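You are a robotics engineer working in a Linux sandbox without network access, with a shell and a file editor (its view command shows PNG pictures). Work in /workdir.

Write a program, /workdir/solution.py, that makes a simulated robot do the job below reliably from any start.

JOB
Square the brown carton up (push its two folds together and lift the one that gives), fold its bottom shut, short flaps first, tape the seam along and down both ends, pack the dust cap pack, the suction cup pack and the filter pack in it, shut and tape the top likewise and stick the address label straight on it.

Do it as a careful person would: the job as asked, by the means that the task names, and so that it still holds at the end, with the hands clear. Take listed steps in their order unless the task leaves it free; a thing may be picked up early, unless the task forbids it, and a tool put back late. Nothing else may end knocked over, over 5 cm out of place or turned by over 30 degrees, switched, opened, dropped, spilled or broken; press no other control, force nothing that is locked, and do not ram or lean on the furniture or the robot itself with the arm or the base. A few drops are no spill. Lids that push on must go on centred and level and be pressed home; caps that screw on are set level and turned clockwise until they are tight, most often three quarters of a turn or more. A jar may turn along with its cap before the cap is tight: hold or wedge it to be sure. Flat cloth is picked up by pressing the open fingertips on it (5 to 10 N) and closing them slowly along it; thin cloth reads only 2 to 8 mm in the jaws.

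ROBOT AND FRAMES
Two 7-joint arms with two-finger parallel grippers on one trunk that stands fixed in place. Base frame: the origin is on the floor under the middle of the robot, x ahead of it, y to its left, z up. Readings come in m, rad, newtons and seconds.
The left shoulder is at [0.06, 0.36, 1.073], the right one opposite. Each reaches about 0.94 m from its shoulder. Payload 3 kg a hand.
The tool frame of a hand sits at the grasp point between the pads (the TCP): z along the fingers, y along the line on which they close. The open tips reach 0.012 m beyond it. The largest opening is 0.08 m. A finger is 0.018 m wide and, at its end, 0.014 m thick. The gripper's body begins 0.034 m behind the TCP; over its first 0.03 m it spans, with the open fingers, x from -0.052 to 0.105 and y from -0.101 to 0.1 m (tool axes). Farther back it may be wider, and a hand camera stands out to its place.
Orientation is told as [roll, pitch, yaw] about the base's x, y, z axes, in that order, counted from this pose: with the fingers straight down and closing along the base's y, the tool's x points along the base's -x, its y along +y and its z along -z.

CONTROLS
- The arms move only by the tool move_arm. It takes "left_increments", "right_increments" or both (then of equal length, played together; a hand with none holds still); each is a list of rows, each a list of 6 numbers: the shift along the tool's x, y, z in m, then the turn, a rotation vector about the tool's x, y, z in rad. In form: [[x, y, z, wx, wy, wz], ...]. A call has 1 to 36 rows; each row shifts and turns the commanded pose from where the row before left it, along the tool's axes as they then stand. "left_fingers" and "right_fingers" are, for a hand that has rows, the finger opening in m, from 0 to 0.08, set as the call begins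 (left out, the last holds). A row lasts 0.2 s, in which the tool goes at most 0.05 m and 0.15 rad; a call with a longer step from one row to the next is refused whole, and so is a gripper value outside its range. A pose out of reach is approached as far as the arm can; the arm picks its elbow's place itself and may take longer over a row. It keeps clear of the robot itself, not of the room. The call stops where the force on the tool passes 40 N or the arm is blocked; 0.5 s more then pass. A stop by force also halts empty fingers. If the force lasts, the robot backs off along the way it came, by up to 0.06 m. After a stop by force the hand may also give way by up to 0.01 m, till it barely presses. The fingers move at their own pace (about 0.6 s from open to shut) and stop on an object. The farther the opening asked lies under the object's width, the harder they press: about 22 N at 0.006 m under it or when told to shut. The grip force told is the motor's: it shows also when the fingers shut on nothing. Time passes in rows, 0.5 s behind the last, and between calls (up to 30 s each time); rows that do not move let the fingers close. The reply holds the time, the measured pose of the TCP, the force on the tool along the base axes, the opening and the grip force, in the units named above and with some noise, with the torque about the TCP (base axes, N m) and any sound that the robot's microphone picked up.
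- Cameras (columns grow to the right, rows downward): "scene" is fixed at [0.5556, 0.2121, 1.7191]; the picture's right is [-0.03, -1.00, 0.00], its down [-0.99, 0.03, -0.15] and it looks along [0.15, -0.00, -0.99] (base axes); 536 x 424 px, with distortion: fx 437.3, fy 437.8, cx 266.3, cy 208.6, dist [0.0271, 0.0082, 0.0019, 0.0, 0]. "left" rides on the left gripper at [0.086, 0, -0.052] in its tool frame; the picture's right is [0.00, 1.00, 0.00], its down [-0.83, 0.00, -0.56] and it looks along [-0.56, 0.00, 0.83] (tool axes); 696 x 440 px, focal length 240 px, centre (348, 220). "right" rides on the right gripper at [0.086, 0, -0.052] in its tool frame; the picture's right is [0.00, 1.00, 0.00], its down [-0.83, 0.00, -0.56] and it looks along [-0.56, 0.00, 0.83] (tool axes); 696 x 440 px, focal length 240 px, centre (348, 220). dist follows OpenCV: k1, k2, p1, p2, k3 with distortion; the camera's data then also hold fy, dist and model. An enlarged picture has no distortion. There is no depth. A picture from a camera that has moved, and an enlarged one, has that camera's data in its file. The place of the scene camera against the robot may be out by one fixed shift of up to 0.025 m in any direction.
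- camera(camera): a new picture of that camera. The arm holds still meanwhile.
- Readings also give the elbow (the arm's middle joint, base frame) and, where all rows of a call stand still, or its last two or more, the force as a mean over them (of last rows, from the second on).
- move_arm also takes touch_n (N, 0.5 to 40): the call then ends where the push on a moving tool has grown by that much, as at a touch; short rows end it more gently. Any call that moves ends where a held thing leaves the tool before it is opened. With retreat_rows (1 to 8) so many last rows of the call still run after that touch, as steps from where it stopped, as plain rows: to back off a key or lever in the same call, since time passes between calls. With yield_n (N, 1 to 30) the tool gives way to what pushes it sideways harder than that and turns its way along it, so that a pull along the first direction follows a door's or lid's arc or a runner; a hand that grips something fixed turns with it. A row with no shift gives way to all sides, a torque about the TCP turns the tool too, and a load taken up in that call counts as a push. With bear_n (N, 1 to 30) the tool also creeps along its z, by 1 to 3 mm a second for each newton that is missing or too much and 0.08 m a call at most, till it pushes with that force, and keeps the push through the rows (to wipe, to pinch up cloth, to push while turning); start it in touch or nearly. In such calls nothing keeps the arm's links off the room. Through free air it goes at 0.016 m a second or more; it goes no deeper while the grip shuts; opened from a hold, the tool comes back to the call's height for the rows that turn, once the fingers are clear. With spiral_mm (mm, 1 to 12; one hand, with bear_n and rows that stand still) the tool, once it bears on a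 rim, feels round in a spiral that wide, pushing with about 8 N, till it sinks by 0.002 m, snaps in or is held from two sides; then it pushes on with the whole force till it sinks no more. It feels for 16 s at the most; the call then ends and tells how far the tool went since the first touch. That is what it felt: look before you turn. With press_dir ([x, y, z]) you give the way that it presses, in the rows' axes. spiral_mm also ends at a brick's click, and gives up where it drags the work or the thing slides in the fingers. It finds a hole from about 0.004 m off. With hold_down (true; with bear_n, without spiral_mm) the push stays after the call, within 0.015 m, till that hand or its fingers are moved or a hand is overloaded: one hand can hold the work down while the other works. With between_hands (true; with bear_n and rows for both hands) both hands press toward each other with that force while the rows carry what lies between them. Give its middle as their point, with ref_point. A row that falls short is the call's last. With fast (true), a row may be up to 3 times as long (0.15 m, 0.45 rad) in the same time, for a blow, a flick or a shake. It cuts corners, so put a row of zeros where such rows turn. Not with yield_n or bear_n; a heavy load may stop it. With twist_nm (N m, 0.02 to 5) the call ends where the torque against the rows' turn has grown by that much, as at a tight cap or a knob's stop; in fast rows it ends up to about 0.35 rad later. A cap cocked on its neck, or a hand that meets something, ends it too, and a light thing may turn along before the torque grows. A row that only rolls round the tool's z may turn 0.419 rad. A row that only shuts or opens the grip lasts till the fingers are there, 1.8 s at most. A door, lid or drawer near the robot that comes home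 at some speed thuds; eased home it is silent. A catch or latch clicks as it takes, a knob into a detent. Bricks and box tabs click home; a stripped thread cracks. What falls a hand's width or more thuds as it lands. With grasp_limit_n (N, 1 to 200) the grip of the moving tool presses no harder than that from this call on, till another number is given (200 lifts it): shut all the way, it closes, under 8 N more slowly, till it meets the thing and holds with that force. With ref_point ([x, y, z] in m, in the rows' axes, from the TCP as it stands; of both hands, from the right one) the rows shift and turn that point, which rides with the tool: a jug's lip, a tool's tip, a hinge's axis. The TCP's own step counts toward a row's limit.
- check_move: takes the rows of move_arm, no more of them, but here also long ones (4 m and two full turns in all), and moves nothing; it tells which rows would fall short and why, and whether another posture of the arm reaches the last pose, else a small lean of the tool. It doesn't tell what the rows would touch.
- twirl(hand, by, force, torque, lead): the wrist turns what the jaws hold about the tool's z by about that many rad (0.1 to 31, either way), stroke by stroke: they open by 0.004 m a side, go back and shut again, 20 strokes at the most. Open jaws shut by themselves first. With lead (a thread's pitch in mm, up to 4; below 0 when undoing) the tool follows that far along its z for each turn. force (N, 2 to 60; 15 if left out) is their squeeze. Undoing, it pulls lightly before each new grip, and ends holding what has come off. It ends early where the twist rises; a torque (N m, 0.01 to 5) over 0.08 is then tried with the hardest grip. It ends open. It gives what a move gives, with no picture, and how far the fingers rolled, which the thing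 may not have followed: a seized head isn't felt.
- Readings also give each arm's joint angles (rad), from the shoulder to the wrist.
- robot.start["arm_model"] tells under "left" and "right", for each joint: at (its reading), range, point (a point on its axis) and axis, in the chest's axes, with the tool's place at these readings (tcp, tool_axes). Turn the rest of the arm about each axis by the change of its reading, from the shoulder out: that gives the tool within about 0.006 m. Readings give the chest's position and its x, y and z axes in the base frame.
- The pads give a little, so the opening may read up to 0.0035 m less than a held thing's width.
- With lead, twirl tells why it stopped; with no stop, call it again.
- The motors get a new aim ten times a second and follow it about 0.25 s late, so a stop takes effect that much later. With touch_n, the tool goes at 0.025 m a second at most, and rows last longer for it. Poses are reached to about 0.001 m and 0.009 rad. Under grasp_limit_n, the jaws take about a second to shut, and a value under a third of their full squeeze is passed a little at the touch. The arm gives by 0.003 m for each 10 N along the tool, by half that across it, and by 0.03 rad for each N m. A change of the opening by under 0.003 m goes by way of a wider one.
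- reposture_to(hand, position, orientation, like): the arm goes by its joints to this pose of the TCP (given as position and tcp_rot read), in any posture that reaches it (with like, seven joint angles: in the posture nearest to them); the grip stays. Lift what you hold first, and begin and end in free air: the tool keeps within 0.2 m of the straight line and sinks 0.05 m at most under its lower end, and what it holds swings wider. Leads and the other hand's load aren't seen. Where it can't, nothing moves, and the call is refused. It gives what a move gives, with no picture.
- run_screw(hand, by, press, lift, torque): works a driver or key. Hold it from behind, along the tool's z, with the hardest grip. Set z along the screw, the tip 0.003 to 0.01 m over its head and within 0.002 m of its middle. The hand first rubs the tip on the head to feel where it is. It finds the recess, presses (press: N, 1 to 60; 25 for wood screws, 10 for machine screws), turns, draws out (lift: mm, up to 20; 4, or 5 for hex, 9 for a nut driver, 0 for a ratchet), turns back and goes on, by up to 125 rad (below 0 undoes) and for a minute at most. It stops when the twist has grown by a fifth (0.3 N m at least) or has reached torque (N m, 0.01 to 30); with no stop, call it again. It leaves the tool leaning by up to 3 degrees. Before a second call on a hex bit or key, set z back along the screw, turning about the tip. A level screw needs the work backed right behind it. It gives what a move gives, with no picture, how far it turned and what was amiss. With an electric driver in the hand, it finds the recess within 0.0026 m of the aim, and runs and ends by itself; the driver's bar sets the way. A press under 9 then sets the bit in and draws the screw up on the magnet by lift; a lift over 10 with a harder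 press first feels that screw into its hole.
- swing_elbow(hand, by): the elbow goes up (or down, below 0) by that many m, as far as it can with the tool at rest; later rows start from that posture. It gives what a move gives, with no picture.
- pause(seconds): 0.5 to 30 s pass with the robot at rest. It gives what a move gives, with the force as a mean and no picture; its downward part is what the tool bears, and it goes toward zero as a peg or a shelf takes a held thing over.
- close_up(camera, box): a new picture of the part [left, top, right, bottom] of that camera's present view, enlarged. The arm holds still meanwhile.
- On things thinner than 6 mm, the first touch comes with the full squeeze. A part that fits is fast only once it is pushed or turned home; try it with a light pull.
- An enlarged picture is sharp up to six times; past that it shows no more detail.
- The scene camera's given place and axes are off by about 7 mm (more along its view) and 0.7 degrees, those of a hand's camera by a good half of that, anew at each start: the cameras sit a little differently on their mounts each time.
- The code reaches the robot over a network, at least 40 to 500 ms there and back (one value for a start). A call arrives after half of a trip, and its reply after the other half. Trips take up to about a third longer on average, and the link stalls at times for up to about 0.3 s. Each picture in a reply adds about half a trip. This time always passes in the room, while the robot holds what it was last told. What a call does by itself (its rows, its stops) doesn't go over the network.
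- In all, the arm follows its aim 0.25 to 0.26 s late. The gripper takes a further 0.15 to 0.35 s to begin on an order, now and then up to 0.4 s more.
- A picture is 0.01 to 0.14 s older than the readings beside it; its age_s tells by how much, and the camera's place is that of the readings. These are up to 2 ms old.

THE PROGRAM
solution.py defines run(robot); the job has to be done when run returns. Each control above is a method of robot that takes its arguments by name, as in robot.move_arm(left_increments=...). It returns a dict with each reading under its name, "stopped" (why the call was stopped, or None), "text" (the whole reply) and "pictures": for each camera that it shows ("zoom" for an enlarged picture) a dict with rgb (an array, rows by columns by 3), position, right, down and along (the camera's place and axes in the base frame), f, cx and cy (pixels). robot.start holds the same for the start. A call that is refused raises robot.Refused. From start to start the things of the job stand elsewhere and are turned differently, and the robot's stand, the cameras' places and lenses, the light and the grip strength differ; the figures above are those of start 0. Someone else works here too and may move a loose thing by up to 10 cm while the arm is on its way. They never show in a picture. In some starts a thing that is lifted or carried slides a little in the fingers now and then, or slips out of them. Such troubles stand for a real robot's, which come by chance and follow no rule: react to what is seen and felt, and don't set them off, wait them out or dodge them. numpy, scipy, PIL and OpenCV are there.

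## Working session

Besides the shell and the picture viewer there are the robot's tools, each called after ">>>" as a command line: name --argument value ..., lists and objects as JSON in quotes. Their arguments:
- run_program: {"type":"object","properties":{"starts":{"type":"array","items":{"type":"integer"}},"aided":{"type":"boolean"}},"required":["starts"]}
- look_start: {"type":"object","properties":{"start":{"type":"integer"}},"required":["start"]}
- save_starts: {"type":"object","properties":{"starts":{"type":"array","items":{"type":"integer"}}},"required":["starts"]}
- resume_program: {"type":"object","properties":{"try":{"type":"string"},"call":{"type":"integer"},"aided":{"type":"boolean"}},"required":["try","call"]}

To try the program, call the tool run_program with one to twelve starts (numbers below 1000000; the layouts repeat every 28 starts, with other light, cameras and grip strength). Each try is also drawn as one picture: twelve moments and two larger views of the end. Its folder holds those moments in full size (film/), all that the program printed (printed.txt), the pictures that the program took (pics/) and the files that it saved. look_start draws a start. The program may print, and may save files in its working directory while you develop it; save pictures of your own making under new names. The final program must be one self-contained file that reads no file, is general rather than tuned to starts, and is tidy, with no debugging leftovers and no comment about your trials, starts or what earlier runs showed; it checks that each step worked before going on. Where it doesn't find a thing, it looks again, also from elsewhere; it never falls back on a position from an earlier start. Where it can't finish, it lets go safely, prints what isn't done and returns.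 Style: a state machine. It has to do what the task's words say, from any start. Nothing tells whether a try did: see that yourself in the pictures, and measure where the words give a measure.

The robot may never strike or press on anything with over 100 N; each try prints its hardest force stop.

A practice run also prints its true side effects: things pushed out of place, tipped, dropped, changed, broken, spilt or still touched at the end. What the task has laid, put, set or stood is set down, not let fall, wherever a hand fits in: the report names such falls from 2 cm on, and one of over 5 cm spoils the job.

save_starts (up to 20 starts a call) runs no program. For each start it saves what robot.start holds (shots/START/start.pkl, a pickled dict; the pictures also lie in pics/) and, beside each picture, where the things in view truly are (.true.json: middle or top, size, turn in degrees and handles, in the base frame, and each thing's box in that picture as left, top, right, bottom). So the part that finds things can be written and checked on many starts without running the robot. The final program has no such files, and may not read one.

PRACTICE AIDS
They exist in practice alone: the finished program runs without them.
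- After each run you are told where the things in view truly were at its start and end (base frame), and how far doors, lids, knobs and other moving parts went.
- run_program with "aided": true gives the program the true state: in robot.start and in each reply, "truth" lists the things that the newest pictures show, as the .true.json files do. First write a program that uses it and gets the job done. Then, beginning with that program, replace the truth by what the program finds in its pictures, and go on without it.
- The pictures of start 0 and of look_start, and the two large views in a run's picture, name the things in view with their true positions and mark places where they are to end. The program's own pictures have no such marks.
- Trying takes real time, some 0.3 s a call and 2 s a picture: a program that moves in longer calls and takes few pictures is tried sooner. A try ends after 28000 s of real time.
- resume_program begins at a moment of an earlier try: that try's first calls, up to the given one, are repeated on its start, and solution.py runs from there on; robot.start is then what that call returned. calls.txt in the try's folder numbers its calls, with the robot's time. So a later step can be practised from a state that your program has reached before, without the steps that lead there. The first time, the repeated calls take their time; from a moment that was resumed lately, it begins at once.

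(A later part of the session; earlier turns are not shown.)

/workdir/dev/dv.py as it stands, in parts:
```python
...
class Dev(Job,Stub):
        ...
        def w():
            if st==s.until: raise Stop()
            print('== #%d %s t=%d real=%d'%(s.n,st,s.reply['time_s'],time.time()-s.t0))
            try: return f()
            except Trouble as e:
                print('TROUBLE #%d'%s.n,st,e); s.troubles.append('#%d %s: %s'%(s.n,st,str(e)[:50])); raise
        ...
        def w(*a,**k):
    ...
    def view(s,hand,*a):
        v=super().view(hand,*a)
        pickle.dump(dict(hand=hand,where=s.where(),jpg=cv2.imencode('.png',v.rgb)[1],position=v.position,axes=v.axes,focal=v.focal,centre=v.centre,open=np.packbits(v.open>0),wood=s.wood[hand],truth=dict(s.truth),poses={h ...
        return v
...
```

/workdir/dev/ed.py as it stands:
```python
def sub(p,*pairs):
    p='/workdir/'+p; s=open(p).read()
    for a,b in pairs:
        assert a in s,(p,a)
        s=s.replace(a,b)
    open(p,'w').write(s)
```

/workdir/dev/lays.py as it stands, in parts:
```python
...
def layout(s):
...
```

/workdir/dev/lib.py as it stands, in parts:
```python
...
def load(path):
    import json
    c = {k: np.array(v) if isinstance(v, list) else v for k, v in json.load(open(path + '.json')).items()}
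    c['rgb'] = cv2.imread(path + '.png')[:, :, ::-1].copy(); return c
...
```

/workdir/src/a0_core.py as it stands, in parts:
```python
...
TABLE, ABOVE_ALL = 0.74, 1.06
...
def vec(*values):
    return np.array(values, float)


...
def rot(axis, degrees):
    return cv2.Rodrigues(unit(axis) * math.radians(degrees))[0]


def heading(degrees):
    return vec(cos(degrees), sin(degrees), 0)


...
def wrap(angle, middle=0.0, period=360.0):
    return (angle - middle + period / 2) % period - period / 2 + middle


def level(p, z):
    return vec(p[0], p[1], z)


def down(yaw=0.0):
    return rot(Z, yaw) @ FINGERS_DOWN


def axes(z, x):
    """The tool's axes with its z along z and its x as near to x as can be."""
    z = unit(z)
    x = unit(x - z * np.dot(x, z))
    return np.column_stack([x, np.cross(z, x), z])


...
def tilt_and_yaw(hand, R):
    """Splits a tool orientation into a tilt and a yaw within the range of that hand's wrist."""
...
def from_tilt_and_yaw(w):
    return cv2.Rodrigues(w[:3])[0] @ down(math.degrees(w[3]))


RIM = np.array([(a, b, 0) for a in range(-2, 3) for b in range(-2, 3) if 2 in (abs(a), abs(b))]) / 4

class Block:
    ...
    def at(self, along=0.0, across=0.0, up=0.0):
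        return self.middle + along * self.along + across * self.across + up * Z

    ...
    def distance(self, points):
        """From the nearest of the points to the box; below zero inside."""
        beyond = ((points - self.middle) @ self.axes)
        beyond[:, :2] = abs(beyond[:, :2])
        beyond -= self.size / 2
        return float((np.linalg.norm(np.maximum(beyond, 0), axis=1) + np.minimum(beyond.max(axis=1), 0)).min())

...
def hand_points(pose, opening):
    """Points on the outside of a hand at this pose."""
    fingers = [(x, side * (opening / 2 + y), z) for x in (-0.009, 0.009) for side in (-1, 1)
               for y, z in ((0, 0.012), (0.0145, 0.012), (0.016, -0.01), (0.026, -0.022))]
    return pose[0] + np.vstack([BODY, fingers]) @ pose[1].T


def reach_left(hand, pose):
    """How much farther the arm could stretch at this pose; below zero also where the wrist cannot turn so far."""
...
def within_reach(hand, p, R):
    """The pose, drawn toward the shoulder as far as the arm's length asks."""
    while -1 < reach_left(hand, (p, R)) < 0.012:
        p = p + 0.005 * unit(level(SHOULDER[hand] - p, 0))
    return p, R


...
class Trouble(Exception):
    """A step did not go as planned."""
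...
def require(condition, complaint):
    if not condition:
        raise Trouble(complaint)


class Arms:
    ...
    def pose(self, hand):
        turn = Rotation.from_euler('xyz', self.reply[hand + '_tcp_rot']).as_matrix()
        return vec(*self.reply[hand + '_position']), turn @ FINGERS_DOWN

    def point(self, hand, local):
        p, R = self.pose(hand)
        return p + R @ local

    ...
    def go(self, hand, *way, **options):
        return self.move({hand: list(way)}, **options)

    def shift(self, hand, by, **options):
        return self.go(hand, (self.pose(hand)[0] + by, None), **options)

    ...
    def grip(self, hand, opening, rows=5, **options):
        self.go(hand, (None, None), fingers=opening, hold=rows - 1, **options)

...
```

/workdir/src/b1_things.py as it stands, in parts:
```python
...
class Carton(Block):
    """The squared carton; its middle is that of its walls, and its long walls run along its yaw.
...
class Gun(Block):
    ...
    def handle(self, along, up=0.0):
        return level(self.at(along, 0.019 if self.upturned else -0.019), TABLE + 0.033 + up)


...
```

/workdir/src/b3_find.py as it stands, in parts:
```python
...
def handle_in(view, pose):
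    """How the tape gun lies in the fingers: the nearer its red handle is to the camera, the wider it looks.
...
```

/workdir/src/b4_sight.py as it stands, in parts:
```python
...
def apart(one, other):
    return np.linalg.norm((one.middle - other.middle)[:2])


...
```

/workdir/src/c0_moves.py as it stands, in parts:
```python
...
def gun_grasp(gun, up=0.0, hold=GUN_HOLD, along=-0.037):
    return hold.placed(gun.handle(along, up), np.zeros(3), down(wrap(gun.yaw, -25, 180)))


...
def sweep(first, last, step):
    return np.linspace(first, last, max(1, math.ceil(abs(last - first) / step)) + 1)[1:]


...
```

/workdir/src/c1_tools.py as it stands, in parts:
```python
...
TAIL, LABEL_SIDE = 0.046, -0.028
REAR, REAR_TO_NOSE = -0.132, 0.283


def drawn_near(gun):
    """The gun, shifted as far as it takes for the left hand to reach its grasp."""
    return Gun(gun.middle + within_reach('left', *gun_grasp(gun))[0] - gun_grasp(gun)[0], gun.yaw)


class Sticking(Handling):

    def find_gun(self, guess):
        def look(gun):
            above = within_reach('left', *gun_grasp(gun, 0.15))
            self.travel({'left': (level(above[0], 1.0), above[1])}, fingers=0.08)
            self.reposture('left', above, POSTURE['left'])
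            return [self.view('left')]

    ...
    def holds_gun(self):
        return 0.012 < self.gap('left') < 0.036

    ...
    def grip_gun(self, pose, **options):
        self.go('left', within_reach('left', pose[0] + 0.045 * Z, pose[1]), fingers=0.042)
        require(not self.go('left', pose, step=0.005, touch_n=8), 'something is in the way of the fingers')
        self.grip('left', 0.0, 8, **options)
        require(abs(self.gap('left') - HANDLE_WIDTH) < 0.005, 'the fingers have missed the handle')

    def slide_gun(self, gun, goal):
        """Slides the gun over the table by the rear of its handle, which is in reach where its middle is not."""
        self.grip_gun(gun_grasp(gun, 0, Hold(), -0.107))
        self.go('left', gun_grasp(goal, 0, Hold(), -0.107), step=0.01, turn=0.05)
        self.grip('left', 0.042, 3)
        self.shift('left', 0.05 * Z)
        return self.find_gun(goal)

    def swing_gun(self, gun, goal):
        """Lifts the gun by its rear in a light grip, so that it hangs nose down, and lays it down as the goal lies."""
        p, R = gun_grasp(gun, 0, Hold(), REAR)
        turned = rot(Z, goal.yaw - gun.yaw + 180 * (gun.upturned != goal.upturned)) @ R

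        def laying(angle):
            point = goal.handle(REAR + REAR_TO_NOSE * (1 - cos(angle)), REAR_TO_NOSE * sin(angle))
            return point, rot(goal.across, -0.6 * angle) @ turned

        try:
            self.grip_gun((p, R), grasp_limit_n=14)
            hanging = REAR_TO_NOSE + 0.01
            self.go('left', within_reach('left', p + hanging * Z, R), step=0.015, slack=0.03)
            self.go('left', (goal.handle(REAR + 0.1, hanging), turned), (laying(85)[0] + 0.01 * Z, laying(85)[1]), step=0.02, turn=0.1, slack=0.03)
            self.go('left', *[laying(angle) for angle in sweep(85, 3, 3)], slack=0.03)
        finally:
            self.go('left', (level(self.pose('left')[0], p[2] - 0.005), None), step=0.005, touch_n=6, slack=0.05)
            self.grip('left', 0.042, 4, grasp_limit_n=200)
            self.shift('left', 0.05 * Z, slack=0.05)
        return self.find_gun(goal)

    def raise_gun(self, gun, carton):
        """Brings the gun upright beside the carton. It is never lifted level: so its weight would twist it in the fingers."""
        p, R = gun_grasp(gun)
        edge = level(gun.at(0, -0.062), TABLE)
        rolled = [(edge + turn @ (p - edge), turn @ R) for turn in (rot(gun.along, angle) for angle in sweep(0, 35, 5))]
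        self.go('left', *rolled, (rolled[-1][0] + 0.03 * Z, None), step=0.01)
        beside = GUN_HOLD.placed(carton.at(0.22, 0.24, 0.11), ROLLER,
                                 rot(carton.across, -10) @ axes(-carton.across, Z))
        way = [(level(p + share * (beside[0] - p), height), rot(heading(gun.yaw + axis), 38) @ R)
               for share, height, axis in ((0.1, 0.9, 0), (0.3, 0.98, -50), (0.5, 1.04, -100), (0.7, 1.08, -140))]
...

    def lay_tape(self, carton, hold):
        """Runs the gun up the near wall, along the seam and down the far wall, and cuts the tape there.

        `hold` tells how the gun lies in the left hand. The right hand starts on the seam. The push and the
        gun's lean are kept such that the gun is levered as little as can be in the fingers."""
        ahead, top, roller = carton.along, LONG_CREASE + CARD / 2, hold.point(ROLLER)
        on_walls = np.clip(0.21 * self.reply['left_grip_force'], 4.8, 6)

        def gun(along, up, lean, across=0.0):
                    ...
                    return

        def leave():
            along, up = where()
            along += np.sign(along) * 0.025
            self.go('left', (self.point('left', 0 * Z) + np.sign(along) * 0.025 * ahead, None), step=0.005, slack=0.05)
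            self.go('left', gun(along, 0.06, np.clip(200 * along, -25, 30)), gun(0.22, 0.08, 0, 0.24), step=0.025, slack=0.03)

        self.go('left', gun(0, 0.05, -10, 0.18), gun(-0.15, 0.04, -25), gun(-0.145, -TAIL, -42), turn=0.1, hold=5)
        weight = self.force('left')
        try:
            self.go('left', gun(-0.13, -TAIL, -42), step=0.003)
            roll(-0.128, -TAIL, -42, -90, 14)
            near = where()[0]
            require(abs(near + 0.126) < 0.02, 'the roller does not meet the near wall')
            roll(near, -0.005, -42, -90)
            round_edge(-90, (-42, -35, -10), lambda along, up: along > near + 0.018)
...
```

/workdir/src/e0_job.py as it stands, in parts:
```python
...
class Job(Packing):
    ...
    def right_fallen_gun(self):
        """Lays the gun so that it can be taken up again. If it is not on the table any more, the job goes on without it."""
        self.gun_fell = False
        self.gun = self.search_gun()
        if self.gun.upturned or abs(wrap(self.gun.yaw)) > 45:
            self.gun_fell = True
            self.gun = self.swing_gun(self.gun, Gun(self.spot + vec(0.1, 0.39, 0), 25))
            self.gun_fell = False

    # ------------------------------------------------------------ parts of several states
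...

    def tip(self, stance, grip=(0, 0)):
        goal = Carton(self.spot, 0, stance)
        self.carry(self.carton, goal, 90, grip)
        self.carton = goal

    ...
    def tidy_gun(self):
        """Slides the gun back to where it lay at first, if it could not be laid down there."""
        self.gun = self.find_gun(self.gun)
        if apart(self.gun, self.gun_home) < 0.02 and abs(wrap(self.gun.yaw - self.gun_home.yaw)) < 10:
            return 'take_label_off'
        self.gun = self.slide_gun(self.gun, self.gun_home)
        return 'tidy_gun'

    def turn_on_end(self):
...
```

```bash
cd /workdir; cat /tmp/p.sh; /tmp/p.sh 087 43 205 226 220; echo; /tmp/p.sh 089 48 160 214 220
```

```text
#!/bin/bash
# run start from to width
awk -v a=$3 -v b=$4 '{n=substr($1,2)+0} /^#/ && n>=a && n<=b || /^(FIT|==|TROUBLE)/ && m>=a && m<=b; /^#/{m=n}' /workdir/runs/$1_start$2/log.txt | sed -e 's/>_play//; s/^\(#[0-9]* \)[a-z_<>]*>\([a-z_]*>[a-z_]*\)/\1\2/' | cut -c1-${5:-190}
#205 round_edge>roll bear_=5.25 L(123 1 56) F(7.3 0.5 5.6) g21.8 T-0.02 R(43 -72 65) F(-3.0 -0.8 14.3) g50.7
#206 round_edge>roll bear_=5.37 L(124 -1 55) F(4.0 0.5 5.9) g21.8 T0.26 R(43 -72 65) F(-3.0 -0.9 14.3) g50.6
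#207 round_edge>roll bear_=5.48 L(128 0 45) F(4.0 -0.2 1.4) g21.8 T-0.60 R(43 -72 65) F(-2.8 -0.8 14.3) g50.6 heard: rip
#208 round_edge>roll bear_=5.23 L(128 0 40) F(6.1 0.1 -0.4) g21.8 T-0.89 R(43 -72 65) F(-2.8 -0.6 14.7) g50.7
#209 lay_tape>roll bear_=5.2 L(128 0 5) F(5.2 -0.1 0.7) g21.8 T-0.56 R(43 -72 65) F(-2.9 -0.2 13.5) g50.6 heard: rip, rip
#210 cut>roll bear_=4 L(127 -1 7) F(2.3 -0.3 0.2) g21.8 T-0.63 R(43 -72 65) F(-2.5 -0.2 14.4) g50.6
#211 cut>roll bear_=4 L(127 0 4) F(1.8 -0.1 0.6) g21.8 T-0.61 R(43 -72 65) F(-2.6 -0.6 14.5) g50.6
#212 cut>roll bear_=4 L(127 1 5) F(2.0 0.1 0.8) g21.8 T-0.52 R(43 -72 65) F(-2.2 -0.4 14.4) g50.6 heard: snap
#213 lay_tape>leave L(148 -1 7) F(-0.7 0.4 0.6) g21.8 T-0.25 R(43 -72 65) F(-1.8 -0.6 13.9) g50.5
#214 lay_tape>leave L(50 221 132) F(-0.0 -1.2 0.2) g21.8 T-0.06 R(43 -72 65) F(-2.8 -1.8 14.2) g50.6
#215 tape>lay_tape L(52 222 132) F(-0.2 0.2 0.4) g21.8 T-0.10 R(43 -72 78) F(-0.3 0.2 0.5) g50.3
#216 tape>lay_tape L(52 222 132) F(0.4 -0.8 1.0) g21.8 T-0.10 R(-43 -117 198) F(0.7 -0.9 0.2) g50.3
== #216 return_gun t=550 real=848
#217 return_gun>put_gun_down L(387 171 136) F(0.5 -0.5 -0.7) g21.8 T0.27
#218 return_gun>put_gun_down L(384 166 126) F(0.7 0.5 3.9) g0.0 T-0.01 heard: thud
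#219 return_gun>put_gun_down camera
FIT #219 handle_in None None  true [-26.5 -95.1 215.4] -16.1
#220 return_gun>put_gun_down L(385 166 127) F(-0.1 0.3 3.6) g0.0 T0.05 STOP stopped in row 1 (left hand): the held thing left the tool; the comman
TROUBLE #220 return_gun stopped in row 1 (left hand): the held thing left the tool; the commanded pose is now the measured one
#221 recover>let_go pause
#222 recover>let_go L(280 309 174) F(0.9 0.0 0.5) g12.2
#223 withdraw>travel R(-468 -411 238) F(-0.1 -0.1 0.4) g50.3 {bbf=90 fbf=90 lbf=90 lw=88 rbf=90}
#224 let_go>ease R(-468 -411 238) F(-0.2 -0.2 -0.1) g50.3
#225 ease>reposture reposture_to
#226 withdraw>travel L(102 364 238) F(0.2 -0.1 0.1) g12.2

#160 fold_left>shut_left_flap L(52 149 178) F(0.1 -1.2 0.2) g30.2 R(47 -2 65) F(-1.3 -3.3 13.0) g49.6
== #160 fetch_gun t=386 real=534
#161 fetch_gun bear_=13 R(47 -2 65) F(-0.3 -1.6 13.0) g49.6
#162 look_at>travel L(-1 122 211) F(-0.8 -0.2 0.0) g80.2 R(47 -2 65) F(-0.5 -2.4 14.6) g49.6
#163 track>look_at camera R(47 -2 65) F(-0.5 -2.4 14.6) g49.6
FIT #163 carton_in  1 [0.624 0.204] 32.0 [0.3] cpu 0.8 guess [ 3. 12.  1.] shut 0.174 skew 2.8 err [-2.5  4.5  0.5]
#164 look>travel L(259 303 137) F(-0.8 0.5 0.8) g80.2 R(38 -11 65) F(-0.4 -1.8 12.9) g49.5
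#165 look>reposture reposture_to R(38 -11 65) F(0.5 -1.0 14.4) g49.6
#166 track>look camera R(38 -11 65) F(0.5 -1.0 14.4) g49.6
FIT #166 gun_in  1 [0.72  0.616] -2.1 [0.65] cpu 0.4 guess [1. 1. 1.] up False tilt 0 err [-2.9  1.2 -0.1]
#167 fetch_gun>grip_gun L(259 304 -46) F(0.3 -0.2 0.8) g42.1 R(38 -11 65) F(-1.0 -1.5 13.0) g49.6
#168 fetch_gun>grip_gun touch=8 L(259 304 -90) F(-0.3 -0.5 0.2) g42.1 R(38 -11 65) F(-2.1 -1.8 13.6) g49.6
#169 grip_gun>grip L(258 304 -90) F(0.2 0.2 0.4) g21.9 R(38 -11 65) F(-0.3 -1.8 12.9) g49.4
#170 fetch_gun>raise_gun L(378 162 -64) F(-0.4 -0.0 -0.4) g21.9 T0.28 R(38 -11 65) F(-0.9 -1.8 12.9) g49.4
#171 fetch_gun>raise_gun L(340 293 203) F(0.6 0.6 0.4) g21.9 T0.16 R(38 -11 65) F(-0.8 -2.2 13.0) g49.4
#172 fetch_gun>raise_gun L(221 241 111) F(-0.6 0.4 0.1) g21.9 T-0.02 R(38 -11 65) F(-0.4 -1.8 13.2) g49.4
#173 fetch_gun>gun_hold camera L(221 241 111) F(-0.6 0.4 0.1) g21.9 T-0.02 R(38 -11 65) F(-0.4 -1.8 13.2) g49.4
FIT #173 handle_in [-3.1 -0.   1.7] -11.1  true [-3.7 -1.8  0.5] -12.0
== #173 tape t=421 real=606
#174 tape>lay_tape L(-149 3 6) F(-0.1 -0.0 -0.2) g21.9 T0.10 R(38 -11 65) F(-0.7 -1.4 13.0) g49.4 {bbf=90 fbf=90 ftf=7 lbf=90 lw=87 rbf=90}
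#175 tape>lay_tape L(-131 5 6) F(-0.8 0.5 -0.4) g21.9 T0.11 R(38 -11 65) F(-0.3 -2.0 13.3) g49.4
#176 lay_tape>roll bear_=4.8 L(-129 5 5) F(-4.2 0.2 0.5) g21.9 T0.57 R(39 -11 65) F(0.1 -1.8 12.9) g49.4 heard: rip
#177 lay_tape>roll bear_=4.8 L(-127 5 47) F(-4.6 -0.3 -0.2) g22.2 T0.58 R(39 -11 65) F(0.8 -1.6 12.5) g49.2 heard: rip
#178 round_edge>roll bear_=4.8 L(-126 4 52) F(-4.9 0.4 0.9) g22.2 T0.62 R(39 -11 65) F(1.0 -1.3 12.6) g49.2 {bbf=90 fbf=90 ftf=7 lbf=90 lw=88 rbf=90}
#179 round_edge>roll bear_=5.38 L(-124 5 57) F(-4.9 0.6 3.0) g22.2 T0.30 R(39 -11 65) F(1.1 -1.7 12.4) g49.1 heard: rip
#180 round_edge>roll bear_=5.95 L(-121 5 59) F(-5.7 0.5 3.8) g22.1 T0.42 R(39 -11 65) F(1.2 -1.6 12.3) g49.1
#181 round_edge>roll bear_=6.01 L(-120 5 60) F(-5.8 0.0 1.7) g22.1 T0.63 R(39 -11 65) F(1.6 -1.6 12.6) g49.2
#182 round_edge>roll bear_=5.53 L(-113 7 65) F(-0.8 0.2 1.0) g22.0 T0.03 R(39 -11 65) F(1.0 -1.7 12.6) g49.1
#183 round_edge>roll bear_=6.25 L(-102 4 64) F(0.2 0.1 4.9) g22.0 T-0.51 R(39 -11 65) F(0.5 -1.4 12.6) g49.1
#184 lay_tape>roll bear_=2.47 L(-99 6 55) F(-0.2 -0.1 7.7) g24.6 T-0.43 R(38 -11 65) F(0.4 -0.8 12.9) g49.2 heard: rip
#185 lay_tape>move_right_hand_aside R(38 -11 81) F(-0.1 -0.7 1.0) g49.7
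#186 lay_tape>move_right_hand_aside R(39 -74 82) F(0.2 -0.0 0.8) g49.7
#187 lay_tape>move_right_hand_aside R(39 -75 65) F(-1.7 1.0 9.3) g50.1
#188 lay_tape>move_right_hand_aside bear_=14 R(39 -76 65) F(-1.7 0.0 13.3) g50.1
#189 lay_tape>roll bear_=3.12 L(-30 4 62) F(-0.6 -0.3 8.0) g24.2 T-0.20 R(39 -76 65) F(-0.6 -0.7 14.6) g50.0 heard: rip, rip, rip, rip
#190 lay_tape>roll bear_=7.5 L(38 4 63) F(-0.2 -0.3 10.1) g21.9 T0.43 R(39 -76 65) F(-1.0 -0.1 14.1) g49.7 heard: rip, rip
#191 lay_tape>roll bear_=7.5 L(74 6 62) F(-1.6 -0.7 9.2) g21.9 T0.62 R(39 -76 65) F(-0.4 -0.1 15.0) g49.7 heard: rip, rip
#192 lay_tape>roll bear_=7.5 L(105 6 61) F(-0.8 0.2 7.5) g22.4 T0.71 R(39 -76 65) F(-0.7 -1.1 14.7) g49.7 heard: rip, rip
#193 round_edge>roll bear_=7.5 L(108 4 60) F(-0.4 0.2 8.2) g22.3 T0.81 R(39 -76 65) F(-0.1 -0.2 14.3) g49.7
#194 round_edge>roll bear_=7.14 L(111 6 59) F(0.1 -0.0 8.3) g22.7 T0.75 R(39 -76 65) F(-0.2 -0.6 14.7) g49.7
#195 round_edge>roll bear_=6.99 L(115 5 58) F(-0.4 -0.3 8.8) g22.6 T0.77 R(39 -76 65) F(-0.3 -0.2 14.5) g49.7
#196 round_edge>roll bear_=7.14 L(118 5 57) F(-0.1 0.1 8.5) g23.0 T0.76 R(39 -76 65) F(-0.5 -0.2 14.3) g49.7
#197 round_edge>roll bear_=7.05 L(122 4 55) F(0.6 0.2 9.0) g22.9 T0.76 R(39 -76 65) F(-0.3 -0.5 14.5) g49.7
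#198 round_edge>roll bear_=6.86 L(127 5 44) F(0.1 0.0 0.5) g22.0 T-0.26 R(39 -76 65) F(-1.2 -0.1 14.0) g49.7
#199 round_edge>roll bear_=5.75 L(118 5 31) F(4.7 -0.2 0.9) g23.4 T-0.80 R(39 -76 65) F(-1.7 -0.1 13.5) g49.9 heard: rip
#200 lay_tape>roll bear_=4 L(118 4 5) F(4.6 0.3 1.2) g23.7 T-0.75 R(39 -76 65) F(-0.5 -1.0 12.8) g49.9 heard: rip
#201 cut>roll bear_=4 L(117 6 8) F(2.1 0.1 0.4) g24.1 T-0.57 R(39 -76 65) F(-1.1 -0.1 13.3) g49.9
#202 cut>roll bear_=4 L(113 5 6) F(2.3 -0.1 0.7) g24.1 T-0.52 R(39 -76 65) F(-1.4 -0.4 13.6) g49.9 heard: snap
#203 lay_tape>leave L(135 5 6) F(-0.5 0.1 0.5) g24.2 T-0.22 R(39 -76 65) F(-1.4 -0.8 13.4) g49.9
#204 lay_tape>leave L(220 245 133) F(1.2 0.3 -0.4) g21.8 T-0.08 R(39 -76 65) F(-1.2 -0.6 13.7) g49.9
#205 tape>lay_tape L(220 245 132) F(0.0 0.0 0.3) g21.8 T-0.09 R(38 -75 76) F(-0.2 -0.9 -0.4) g49.7
#206 tape>lay_tape L(220 245 133) F(0.8 0.5 0.0) g21.8 T-0.08 R(-47 -122 198) F(-0.0 0.1 0.5) g49.7
== #206 return_gun t=512 real=776
#207 return_gun>put_gun_down L(374 339 173) F(-0.4 -1.2 4.4) g0.0 T0.02 STOP stopped in row 17 (left hand): the held thing left the tool; the comma heard: thud, thud
TROUBLE #207 return_gun stopped in row 17 (left hand): the held thing left the tool; the commanded pose is now the measured one
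```

```bash
cd /workdir; ls runs | tail -50 | tr '\n' ' '; ls runs/089_start48 | head -30 | tr '\n' ' '; grep -n "^20[4-9]\|^21[0-2]" runs/089_start48/calls.txt | cut -c1-400; nproc; free -g; df -h /workdir | tail -1
```

```text
080_start3 080_start5 080_start6 080_start8 081_start3 082_start3 083_start0 083_start29 083_start30 083_start32 083_start35 083_start37 083_start5 083_start8 084_start0 084_start30 084_start35 084_start37 084_start40 084_start46 084_start5 084_start8 087_start31 087_start34 087_start38 087_start39 087_start41 087_start42 087_start43 087_start44 087_start45 087_start47 087_start48 087_start5 088_start0 088_start10 088_start13 088_start16 088_start2 088_start20 088_start3 088_start48 089_start0 089_start13 089_start16 089_start2 089_start20 089_start3 089_start48 089_start5 calls.txt film.png joints.txt log.txt printed.txt solution.py v002.pkl v003.pkl v005.pkl v007.pkl v009.pkl v010.pkl v012.pkl v013.pkl v016.pkl v023.pkl v026.pkl v033.pkl v036.pkl v043.pkl v046.pkl v049.pkl v060.pkl v071.pkl v108.pkl v109.pkl v121.pkl v122.pkl v133.pkl v134.pkl 204:204 508.9 s move_arm
205:205 510.4 s move_arm
206:206 512.0 s move_arm
207:207 515.9 s move_arm
2
               total        used        free      shared  buff/cache   available
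Mem:               3           0           2           0           1           3
Swap:              0           0           0
/dev/vda        252G  3.8G   78G   5% /
```

```bash
cd /workdir; cat dev/drop.py; echo ------; cat dev/cl.py | head -60; echo ------; cat dev/dry.py | head -70; echo -----; cat dev/dm.py; cat dev/ed.py
```

```text
from dv import *
class Drop(Dev):
    drop=None
    def call(s,name,**kw):
        if s.drop and name=='move_arm' and 'left_increments' in kw and s.drop[0] in s.where() and len(kw['left_increments'])>14:
            n=len(kw['left_increments']); k=max(1,int(n*s.drop[1])); print('DROP',s.drop,k,n); s.drop=None
            super().call(name,left_increments=kw['left_increments'][:k])
            print('DROP at',s.pose('left')[0],'z',s.pose('left')[1][:,2])
            super().call(name,left_increments=[[0]*6]*5,left_fingers=0.05)
            r=super().call(name,left_increments=[[0]*6]*5,left_fingers=0.0); r['stopped']='dropped'; return r
        return super().call(name,**kw)
    def test(s,cycles):
        s.play(until='return_gun'); s.until=None; out=sys.stdout; sys.stdout=open('log.txt','a',1); res=[]
        rng=np.random.default_rng(int(s.spot[0]*1e6))
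        try:
            s.return_gun(); s.check_tape(); s.shut_again(); s.fold_right(); s.fold_left()
            for c in cycles:
                if c=='flip':
                    s.gun=s.find_gun(s.gun); s.gun_home=s.gun_home or s.gun; n0=s.n
                    s.gun=s.swing_gun(s.gun,Gun(s.spot+vec(.1,.39,0),25,True)); t=s.truth['red tape gun']; res.append('F #%d %s %s %s'%(n0,t['centre'][:2],t['yaw'],t['tilt']))
                    s.gun_fell=True; ok=s.recover(['left']); t=s.truth['red tape gun']; res.append('B #%d %s %s %s %s'%(s.n,ok,t['centre'][:2],t['yaw'],t['tilt'])); continue
                s.drop=(c,round(rng.uniform(0.05,.9),2)); d=s.drop; n0=s.n
                try: s.fetch_gun(); s.return_gun()
                except Trouble as e:
                    if s.drop: res.append('EARLY #%d %s'%(s.n,str(e)[:40]))
                    if s.drop and 'seen' in str(e): break
                    ok=s.recover(['left']); t=s.truth.get('red tape gun',{}); res.append('%s%s #%d-%d %s %s %s %s'%(d[0][0],d[1],n0,s.n,ok,t.get('centre')[:2],t.get('yaw'),t.get('tilt')))
            s.withdraw('right'); s.tidy_gun(); s.tidy_gun(); res.append(str(err(s.true_gun(),s.gun_home).round()))
        except Exception as e: traceback.print_exc(file=sys.stdout); res.append('END '+str(e)[:50])
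        sys.stdout=out; print(*res,sep='; ')
------
import sys; sys.path.insert(0,'/workdir/dev')
from kin import Kin, arms
from dv import *
K=arms()
def wrist(h,q):
    p,R,P,A=K[h].fk(q); a,b=A[4],A[5]; W=P[5]+b*((P[4]-P[5])@b); E=P[3]+A[3]*((W-P[3])@A[3]); f=a*np.sign(a@(W-E))
    return p,R,E,W,f,b
SG=None
def spheres(h,q,opening=.04):
    p,R,E,W,f,b=wrist(h,q); s=SG*b; w7=p-0.2104*R[:,2]; out=[]
    def cap(a,b,r,name): out.extend([(*(a+(b-a)*t),r,name) for t in np.linspace(0,1,8)])
    cap(SHOULDER[h],E,.07,0); cap(E,W-.22*f,.058,1); cap(W-.2*f+.03*s,W-.1*f+.075*s,.04,2); cap(W-.1*f+.075*s,W+.078*s,.04,2); cap(W+.075*s,W-.01*s,.052,3); cap(W,w7,.048,4); cap(w7-.035*R[:,2],p-.14*R[:,2],.047,5)
    out+=[(*x,.001,6) for x in hand_points((p,R),opening)[:len(BODY)]]
    return np.array(out)
q=[0.913,1.007,-0.513,1.138,1.447,1.044,-1.749]; SG=np.sign(wrist('right',q)[5][2])
NAMES='upper fore link5 disc link6 link7 hand gunhandle gunroll gunfront'.split()
def gun_spheres(pose,hold=GUN_HOLD):
    L=[((u,0,0),.014,7) for u in np.linspace(0,.105,6)]+[((-.0715+.04*cos(a),.028+.04*sin(a),z),.013,8) for a in range(0,360,30) for z in(-.012,.018)]+[((x,y,z),.008,9) for x,y in((-.178,-.036),(-.137,-.036),(-.08,-.022),(-.02,-.008)) for z in(-.018,.026)]
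    return np.array([(*(pose[0]+pose[1]@hold.point(vec(*x))),r,n) for x,r,n in L])
def clearance(A,B):
    d=np.linalg.norm(A[:,None,:3]-B[None,:,:3],axis=2)-A[:,None,3]-B[None,:,3]; i,j=np.unravel_index(d.argmin(),d.shape); return round(d.min()*1000),NAMES[int(A[i,4])],NAMES[int(B[j,4])]
def family(h,pose,q0,n=9,step=.22):
    "postures along the self-motion"
    k=K[h]; q,e=k.ik(*pose,q0); out=[q] if e<1e-3 else []
    for sg in(1,-1):
        c=q.copy(); prev=None
        for i in range(n):
            p,R,P,A=k.fk(c); J=np.vstack([np.cross(A,p-P).T,A.T]); v=np.linalg.svd(J)[2][-1]; v*=np.sign(v@prev) if prev is not None else sg*np.sign(v[2]); prev=v
            c2,e=k.ik(*pose,np.clip(c+step*v,k.lo,k.hi))
            if e>1e-3 or np.linalg.norm(c2-c)<.05: break
            c=c2; out=out+[c] if sg>0 else [c]+out
    return out
------
from dv import *
import dv
from lays import layout
import warnings; warnings.simplefilter('ignore')
class DryRobot:
    class Refused(Exception): pass
    def __init__(s):
        s.near={}
        s.P={'left':[vec(.45,.45,1.05),down(0)],'right':[vec(.5,-.2,1.05),down(0)]}; s.g={'left':.08,'right':.08}; s.log=[]; s.tag=''; s.start=s.reply(); s.n=0
    def reply(s):
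        r=dict(stopped=None,text='',time_s=0,arm_model={h:dict(range=[[-3,2.077]]*7) for h in HANDS})
        for h,(p,R) in s.P.items():
            r.update({h+'_position':list(p),h+'_tcp_rot':list(Rotation.from_matrix(R@FINGERS_DOWN).as_euler('xyz')),h+'_wrist_force':[0,3.,4.],h+'_finger_gap':s.g[h],h+'_wrist_torque':[0,0,0],h+'_grip_force':22,h+'_joint angles':[0]*7})
        return r
    def reposture_to(s,hand,position,orientation,like):
        s.P[hand]=[vec(*position),Rotation.from_euler('xyz',orientation).as_matrix()@FINGERS_DOWN]; return s.reply()
    def move_arm(s,**k):
        s.n+=1; tr={h:[] for h in HANDS}
        for h in HANDS:
            s.g[h]=k.get(h+'_fingers',s.g[h])
            if s.g[h]==0: s.g[h]=0.021 if s.tag in('tape','fetch_gun','return_gun','tidy_gun') else 0.05
            for row in k.get(h+'_increments',[]):
                assert np.linalg.norm(row[:3])<=.05 and np.linalg.norm(row[3:])<=.15,(s.tag,row)
                p,R=s.P[h]; s.P[h]=[p+R@row[:3],R@Rotation.from_rotvec(row[3:]).as_matrix()]; s.log.append((s.tag,h,*s.P[h],s.g[h])); tr[h].append(s.P[h])
        if s.near is not None:
            n=max(map(len,tr.values()))
            for i in range(n):
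                a,b=[hand_points(tr[h][i] if tr[h] else s.P[h],s.g[h]) for h in HANDS]; d=np.linalg.norm(a[:,None]-b,axis=2).min()
                if d<s.near.get(s.tag,(9,))[0]: s.near[s.tag]=(round(d,3),s.n)
        return s.reply()
    def pause(s,**k): return s.reply()
class Dry(Job):
    def drag(s,w):
        d=min(b.gap_to(f) for f in w for b in s.obstacles()[:-1])
        if d<.005: print('drag clear',round(d,3))
        super().drag(w)
    def view(s,*a): return View(np.zeros((4,4,3),np.uint8),Z,np.eye(3),1,np.zeros(2))
    def calibrate(s,h): pass
    def find_table(s,v): s.table=Table(s.L['edge'],s.L['right'],1.)
    def search(s,what,*a,**k):
        L=s.L; return {'flat carton':L['flat'],'label':Block(*L['label'],LABEL),'tape gun':Gun(L['gun'].middle,L['gun'].yaw) if L['gun'] else Gun((.81,.71),-11),**L['packs']}[what]
    def track(s,what,guess,look,*a): look(guess); return guess
    def spot_pack(s,n,*a): return s.packs[n],1
    def gun_hold(s): return GUN_HOLD
    def force(s,h):
        if s.robot.tag=='tape' and h=='left':
            C=s.carton; o=(s.point('left',GUN_HOLD.point(ROLLER))-C.middle)@C.axes; d=vec(o[0]-np.clip(o[0],-.114,.114),0,max(0,o[2]-.046)); n=np.linalg.norm(d)
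            return C.axes@d/max(n,1e-6)*6 if n<.024 else 0*Z
        return super().force(h)
    def packs_in_carton(s,n): super().packs_in_carton(n); return True
    def label_straight(s,*a): return True
dv.tape_shows=lambda *a: True
dv.hold_in=lambda *a: (Hold(),1)
dv.handle_in=lambda *a: GUN_HOLD
dv.label_in=lambda v,g,*s: (g,1)
def dry(k,check=True):
    r=DryRobot(); j=Dry(r); j.L=layout(k); state='survey'; out={}
    try:
        while state:
            assert r.n<1200
            r.tag=state; n0=len(r.log); st=state; state=getattr(j,state)()
            if not check: continue
            obs=j.obstacles()[:-2]
            for tag,h,p,R,g in r.log[n0:]:
                o=out.setdefault((tag,h),[9,9]); o[0]=min(o[0],reach_left(h,(p,R)))
                if 'pack' not in tag and 'label' not in tag and 'align' not in tag: o[1]=min([o[1]]+[b.distance(hand_points((p,R),g)) for b in obs])
    except Trouble as e: print('TROUBLE',state,e)
    print(k,'calls',r.n,*['%s/%s reach %.3f'%(t,h[0],v[0]) for (t,h),v in out.items() if -1<v[0]<0.0],*['%s/%s clear %.3f'%(t,h[0],v[1]) for (t,h),v in out.items() if v[1]<0.015],sep='; ')
    print({k:v for k,v in r.near.items() if v[0]<.04}); return r,j
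if __name__=='__main__':
-----
from dv import *
import json, warnings; warnings.simplefilter('ignore')
def mkview(d): return View(d['rgb'],d['position'],d['axes'],d['focal'],d['centre'])
def picview(p): return View(p['rgb'],vec(*p['position']),np.column_stack([p[k] for k in('right','down','along')]),p['f'],vec(p['cx'],p['cy']))
def load(f):
    d=pickle.load(open(f,'rb')); d['views']={k:mkview(v) for k,v in d['views'].items()}; d['f']=f; d['what']=d.get('name'); d['run']=f.split('/')[-2]; d['k']=int(d['run'].split('start')[1]); d['name']=d['run'].replace('_start','s')+'/'+f.split('/')[-1][1:4]; return d
def dumps(tag,pat='0[7-9]*'): return [load(f) for f in sorted(glob.glob('/workdir/runs/%s/d???_%s.pkl'%(pat,tag)))]
def sheet(ims,cols,w,names=None,out='/workdir/view/a.png'):
    L=[]
    for i,im in enumerate(ims):
        im=np.ascontiguousarray(np.clip(im,0,255).astype(np.uint8)); 
        if im.ndim==2: im=np.dstack([im]*3)
        im=cv2.resize(im,(w,int(im.shape[0]*w/im.shape[1])),interpolation=cv2.INTER_AREA)
        if names: cv2.putText(im,names[i],(4,14),0,0.45,(255,255,0),1)
        L.append(im)
    rows=[]
    for i in range(0,len(L),cols):
        r=L[i:i+cols]; h=max(x.shape[0] for x in r)
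        rows.append(np.hstack([np.pad(x,((0,h-x.shape[0]),(0,0),(0,0))) for x in r]+[np.zeros((h,w,3),np.uint8)]*(cols-len(r))))
    cv2.imwrite(out,np.vstack(rows)[:,:,::-1])
def draw(v,E,im=None,col=(0,255,0),gamma=1):
    im=(255*(v.rgb/255.)**gamma).astype(np.uint8) if im is None else im
    for e in E:
        s=v.position-e[0]
        if max(e[3]@s,e[4]@s)>0: cv2.line(im,*[tuple(np.clip(v.pixels(q)*16,-1e5,1e5).round().astype(int).tolist()) for q in e[:2]],col,1,cv2.LINE_AA,4)
    return im
def shots(ks=range(36)):
    for k in ks:
        st=pickle.load(open('/workdir/shots/%d/start.pkl'%k,'rb')); T={}
        for c in ('scene','left','right'):
            j=json.load(open('/workdir/shots/%d/pics/000_%s.true.json'%(k,c)))
            for t in (j if isinstance(j,list) else j.get('things',j.get('truth'))): T[t['name']]=t
        poses={h:(vec(*st[h+'_position']),Rotation.from_euler('xyz',st[h+'_tcp_rot']).as_matrix()@FINGERS_DOWN) for h in HANDS}
        yield dict(name='sh%d'%k,truth=T,poses=poses,views={h:picview(st['pictures'][h]) for h in HANDS},start=st,k=k)
CAL=pickle.load(open('/workdir/dev/cal.pkl','rb'))
def cal(d,key,h=None):
    h=h or key; v=d['views'][key]
    if d['run']>'080': return v
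    e=CAL[d['k'],h]; R=v.axes@CAMERA_AXES.T
    return View(v.rgb,v.position+R@(e[:3]-BIAS),v.axes@rot(Z,e[3]),v.focal,v.centre)
BIAS=vec(0,0,0)
class Tr(Stub):
    def __init__(s,d): s.truth=d['truth']; s.packs={}
def ortho(v,b,z,ha,hb,res=.0005):
    A,B=np.meshgrid(np.arange(-ha,ha,res),np.arange(hb,-hb,-res))
    return sample(v.rgb.astype(np.float32),v.pixels(level(b.middle,z)+A[...,None]*b.along+B[...,None]*b.across))
def ticks(im,ha,hb,res=.0005,step=.02):
    im=np.ascontiguousarray(np.clip(im,0,255).astype(np.uint8))
    for a in np.arange(-.2,.21,step):
        x,y=int(round((a+ha)/res)),int(round((hb-a)/res))
        cv2.putText(im,'%d'%round(a*1000),(x-8,10),0,.3,(0,0,255),1); cv2.putText(im,'%d'%round(a*1000),(0,y+3),0,.3,(0,0,255),1)
        for b in np.arange(-.2,.21,step): cv2.circle(im,(x,int(round((hb-b)/res))),1,(0,255,0),-1)
    return im
def prep(d,key,h=None,wood=vec(0,.26,.4)):
    h=h or key; v=cal(d,key,h); v.colour=v.colour-wood.astype(np.float32); p,R=d['poses'][h]; g=d['gaps'][h]
    for s in (-1,1): v.hide(p+np.array([(x,s*(g/2+y),z) for x in (-.013,.013) for y,z in ((-.002,.014),(.017,.014),(-.002,-.008),(.04,-.034),(.01,-.034))])@R.T)
    o=[x for x in HANDS if x!=h][0]; P=hand_points(d['poses'][o],d['gaps'][o])
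    for part in (P[:len(BODY)],P[len(BODY):]):
        part=part[(part-v.position)@v.axes[:,2]>.03]
        if len(part)>2: v.hide(part)
    return v
def stance(d):
    g=d['guess'].stance
    if isinstance(g,Stance): return g
    n=int(d['name'][-3:]); L=[s for s in (TUBE,UPENDED,UPENDED_SHUT,ON_END,UPRIGHT,UPRIGHT_SHUT) if s[:3]==g]
    return UPRIGHT_WIDE if L[0] is UPRIGHT and n>250 else L[0]

def vw(run,n):
    f=glob.glob('/workdir/runs/%s/v%03d.pkl'%(run.replace('s','_start'),n))[0]; d=pickle.load(open(f,'rb'))
    v=View(cv2.imdecode(d['jpg'],1),d['position'],d['axes'],d['focal'],d['centre']); v.colour-=d['wood']; v.open=np.unpackbits(d['open']).reshape(440,696).astype(np.float32); v.d=d; v.name='%s/%d'%(run,n); return v
def vws(pat,where):
    out=[]
    for f in sorted(glob.glob('/workdir/runs/%s/log.txt'%pat)):
        for l in open(f):
            w=l.split()
            if len(w)>2 and w[2]=='camera' and re.search(where,w[1]): out.append(vw(f.split('/')[-2].replace('_start','s'),int(w[0][1:])))
    return out
def sub(p,*pairs):
    p='/workdir/'+p; s=open(p).read()
    for a,b in pairs:
        assert a in s,(p,a)
        s=s.replace(a,b)
    open(p,'w').write(s)
```

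```bash
cd /workdir; cat > /tmp/g.py <<'E'
import json,glob
for s in range(28):
    T={}
    for f in glob.glob(f'/workdir/shots/{s}/**/*.true.json',recursive=True):
        d=json.load(open(f)); d=d if isinstance(d,list) else d.get('things',d)
        for t in d: T[t['name']]=t
    g=T.get('red tape gun'); print(s,g and ([round(v,3) for v in g['centre']],g['yaw']),end=' | ')
    if s%2: print()
print(g)
E
python3 /tmp/g.py; grep -h "left the tool" runs/08[0-7]*/log.txt | cut -c1-60; grep -l "left the tool" runs/08[0-7]*/log.txt | tr '\n' ' '
```

```text
0 None | 1 None | 
2 ([0.767, 0.662, 0.769], -19.0) | 3 None | 
4 None | 5 None | 
6 None | 7 None | 
8 None | 9 None | 
10 None | 11 None | 
12 None | 13 ([0.728, 0.599, 0.769], 0.0) | 
14 None | 15 None | 
16 None | 17 None | 
18 None | 19 None | 
20 ([0.723, 0.615, 0.769], -2.0) | 21 None | 
22 None | 23 None | 
24 None | 25 None | 
26 None | 27 None | 
None
#20 improve>move_pack>lift L(695 39 848) F(0.0 -0.5 -0.3) g0
TROUBLE #20 align_carton stopped in row 5 (left hand): the h
align_carton: stopped in row 5 (left hand): the held thing l
#283 pack>lift L(-58 -196 57) F(-0.5 -0.4 0.1) g0.0 STOP sto
TROUBLE #283 pack stopped in row 5 (left hand): the held thi
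pack: stopped in row 5 (left hand): the held thing left the 
#336 fetch_gun>raise_gun L(362 213 111) F(0.0 2.2 7.9) g0.0 
TROUBLE #336 fetch_gun stopped in row 8 (left hand): the hel
fetch_gun: stopped in row 8 (left hand): the held thing left
#737 fetch_gun>raise_gun L(435 231 -66) F(-0.8 1.3 3.5) g0.0
TROUBLE #737 fetch_gun stopped in row 1 (left hand): the hel
fetch_gun: stopped in row 1 (left hand): the held thing left
#20 improve>move_pack>lift L(772 72 843) F(1.1 -0.4 0.7) g0.
TROUBLE #20 align_carton stopped in row 5 (left hand): the h
align_carton: stopped in row 5 (left hand): the held thing l
#220 return_gun>put_gun_down L(385 166 127) F(-0.1 0.3 3.6) 
TROUBLE #220 return_gun stopped in row 1 (left hand): the he
return_gun: stopped in row 1 (left hand): the held thing lef
#326 pack>lower_into L(234 428 216) F(-1.3 -2.1 0.6) g0.0 ST
TROUBLE #326 pack stopped in row 9 (left hand): the held thi
pack: stopped in row 9 (left hand): the held thing left the 
#20 improve>move_pack>lift L(694 39 849) F(0.5 -0.6 -0.5) g0
TROUBLE #20 align_carton stopped in row 5 (left hand): the h
align_carton: stopped in row 5 (left hand): the held thing l
runs/080_start5/log.txt runs/080_start6/log.txt runs/083_start8/log.txt runs/087_start43/log.txt runs/087_start5/log.txt 
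```

```bash
cd /workdir; cp -r src dev/src_089; python3 - <<'E'
import sys; sys.path.insert(0,'dev')
from ed import sub
import re
s=open('src/c1_tools.py').read()
a=s.index("    def slide_gun"); b=s.index("    def lay_tape")
new='''    def slide_gun(self, gun, goal):
        """Slides the gun over the table by the nearer end of its handle, and turns it as far as one stroke does."""
        turn = np.clip(wrap(goal.yaw - gun.yaw), -90, 90)
        way = [Gun(gun.middle + share * (goal.middle - gun.middle), gun.yaw + share * turn, gun.upturned) for share in np.linspace(0, 1, 7)]
        first = wrap(gun.yaw, -25 - turn / 2, 180)
        grasps = max(([(place.handle(along), down(first + place.yaw - gun.yaw)) for place in way] for along in (-0.107, -0.06)),
                     key=lambda poses: min(reach_left('left', pose) for pose in poses))
        self.go('left', within_reach('left', grasps[0][0] + 0.13 * Z, grasps[0][1]), slack=0.03)
        self.grip_gun(grasps[0])
        self.go('left', *[within_reach('left', *pose) for pose in grasps[1:-1]], grasps[-1], step=0.01, turn=0.05, slack=0.02)
        self.grip('left', 0.042, 3)
        self.go('left', within_reach('left', grasps[-1][0] + 0.05 * Z, grasps[-1][1]), slack=0.03)
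        return self.find_gun(way[-1])

    def raise_gun(self, gun, carton):
        """Turns the gun upright over its place. It is never lifted level: so its weight would twist it in the fingers."""
        p, R = gun_grasp(gun)
        edge = level(gun.at(0, -0.062), TABLE)
        rolled = [(edge + turn @ (p - edge), turn @ R) for turn in (rot(gun.along, angle) for angle in sweep(0, 35, 5))]
        self.go('left', *rolled, (rolled[-1][0] + 0.03 * Z, None), step=0.01)
        turns = [rot(heading(gun.yaw + axis), 38) @ R for axis in (0, -50, -100, -140)]
        upright = rot(carton.across, -10) @ axes(-carton.across, Z) @ GUN_HOLD.turn.T
        self.go('left', *[low_over(gun, turn) for turn in turns + turning('left', turns[-1], upright)], turn=0.1, slack=0.03)

    def put_gun_down(self, place):
        """Lays the gun down as near to the place as the arm reaches; returns where that is."""
        place, (p, R) = drawn_near(place), self.pose('left')
        way = [low_over(place, turn) for turn in [R] + turning('left', R, gun_grasp(place)[1])]
        self.go('left', (level(way[0][0], p[2]), R), *way, turn=0.1, slack=0.03)
        require(self.holds_gun(), 'the tape gun is not in the hand')
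        hold = handle_in(self.view('left'), self.pose('left')) or GUN_HOLD
        self.go('left', within_reach('left', *gun_grasp(place, 0.025, hold)), slack=0.015)
        self.shift('left', -0.04 * Z, step=0.002, touch_n=6)
        self.grip('left', 0.042, 4)
        self.go('left', within_reach('left', *gun_grasp(place, 0.15, hold)), step=0.02, slack=0.03)
        return place

'''
s=s[:a]+new+s[b:]
open('src/c1_tools.py','w').write(s)
sub('src/c1_tools.py',("REAR, REAR_TO_NOSE = -0.132, 0.283\n","GUN_IN_HAND = np.array([GUN_HOLD.point(vec(x, y, z)) for x in (-0.19, 0.117) for y in (-0.044, 0.082) for z in (-0.025, 0.033)])\n"),
("class Sticking(Handling):",'''def low_over(place, R):
    """The left hand with these axes, holding the gun just above the place: from there it cannot fall far."""
    gun = GUN_IN_HAND @ R.T
    lowest = np.vstack([gun, hand_points((0 * Z, R), HANDLE_WIDTH)])[:, 2].min()
    return within_reach('left', level(place.middle - gun.mean(axis=0), TABLE + 0.045 - lowest), R)


class Sticking(Handling):'''),
("self.go('left', gun(0, 0.05, -10, 0.18), gun(-0.15","self.go('left', gun(0.22, 0.03, -10, 0.24), gun(0, 0.05, -10, 0.18), gun(-0.15"))
sub('src/a0_core.py',("RIM = np.array(",'''def turning(hand, first, last):
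    """The tool's axes at some moments of a turn from the first to the last."""
    return [from_tilt_and_yaw(w) for w in np.linspace(tilt_and_yaw(hand, first), tilt_and_yaw(hand, last), 6)[1:]]


RIM = np.array('''))
sub('src/e0_job.py',('''        if self.gun.upturned or abs(wrap(self.gun.yaw)) > 45:
            self.gun_fell = True
            self.gun = self.swing_gun(self.gun, Gun(self.spot + vec(0.1, 0.39, 0), 25))
            self.gun_fell = False
''','''        require(not self.gun.upturned, 'the tape gun lies upturned')
        self.gun_fell = True
        self.slide_gun_to(drawn_near(self.gun_home))
        self.gun_fell = False
'''),
('''    def tip(self, stance''','''    def slide_gun_to(self, goal):
        for _ in range(4):
            if apart(self.gun, goal) < 0.02 and abs(wrap(self.gun.yaw - goal.yaw)) < 10:
                return
            self.gun = self.slide_gun(self.gun, goal)
        raise Trouble('the tape gun does not stay in its place')

    def tip(self, stance'''),
('''        if apart(self.gun, self.gun_home) < 0.02 and abs(wrap(self.gun.yaw - self.gun_home.yaw)) < 10:
            return 'take_label_off'
        self.gun = self.slide_gun(self.gun, self.gun_home)
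        return 'tidy_gun'
''','''        self.slide_gun_to(self.gun_home)
        return 'take_label_off'
'''))
E
cat > /tmp/a1.py <<'E'
import sys; sys.path.insert(0,'/workdir/dev')
from dv import *
from lays import layout
for k in range(28):
    L=layout(k); g=L['gun']
    if not g: print(k,None); continue
    g=Gun(g.middle,g.yaw); C=Carton(vec(L['edge']+.095,.19-.8*max(0,L['edge']-.53),0),32,UPENDED_SHUT)
    p,R=gun_grasp(g); turns=[rot(heading(g.yaw+a),38)@R for a in (0,-50,-100,-140)]
    up=rot(C.across,-10)@axes(-C.across,Z)@GUN_HOLD.turn.T
    W=[low_over(g,t) for t in turns+turning('left',turns[-1],up)+turning('left',up,R)]
    print(k,g.middle[:2],g.yaw,'near %.3f'%apart(g,drawn_near(g)),'rear reach %.3f'%reach_left('left',(g.handle(-.107),down(g.yaw))),'carton %.2f'%min(C.hull.distance(np.vstack([hand_points(w,.02),w[0]+GUN_IN_HAND@w[1].T])) for w in W), np.array([w[0][2] for w in W]).round(2) if k<2 else '')
E
python3 /tmp/a1.py
```

```text
0 None
1 None
2 [0.767 0.662] -19.0 near 0.000 rear reach 0.117 carton 0.20 
3 None
4 None
5 None
6 None
7 None
8 None
9 None
10 None
11 None
12 None
13 [0.728 0.599] 0.0 near 0.000 rear reach 0.193 carton 0.12 
14 None
15 None
16 None
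17 None
18 None
19 None
20 [0.723 0.615] -2.0 near 0.000 rear reach 0.190 carton 0.13 
21 None
22 None
23 None
24 None
25 None
26 None
27 None
```

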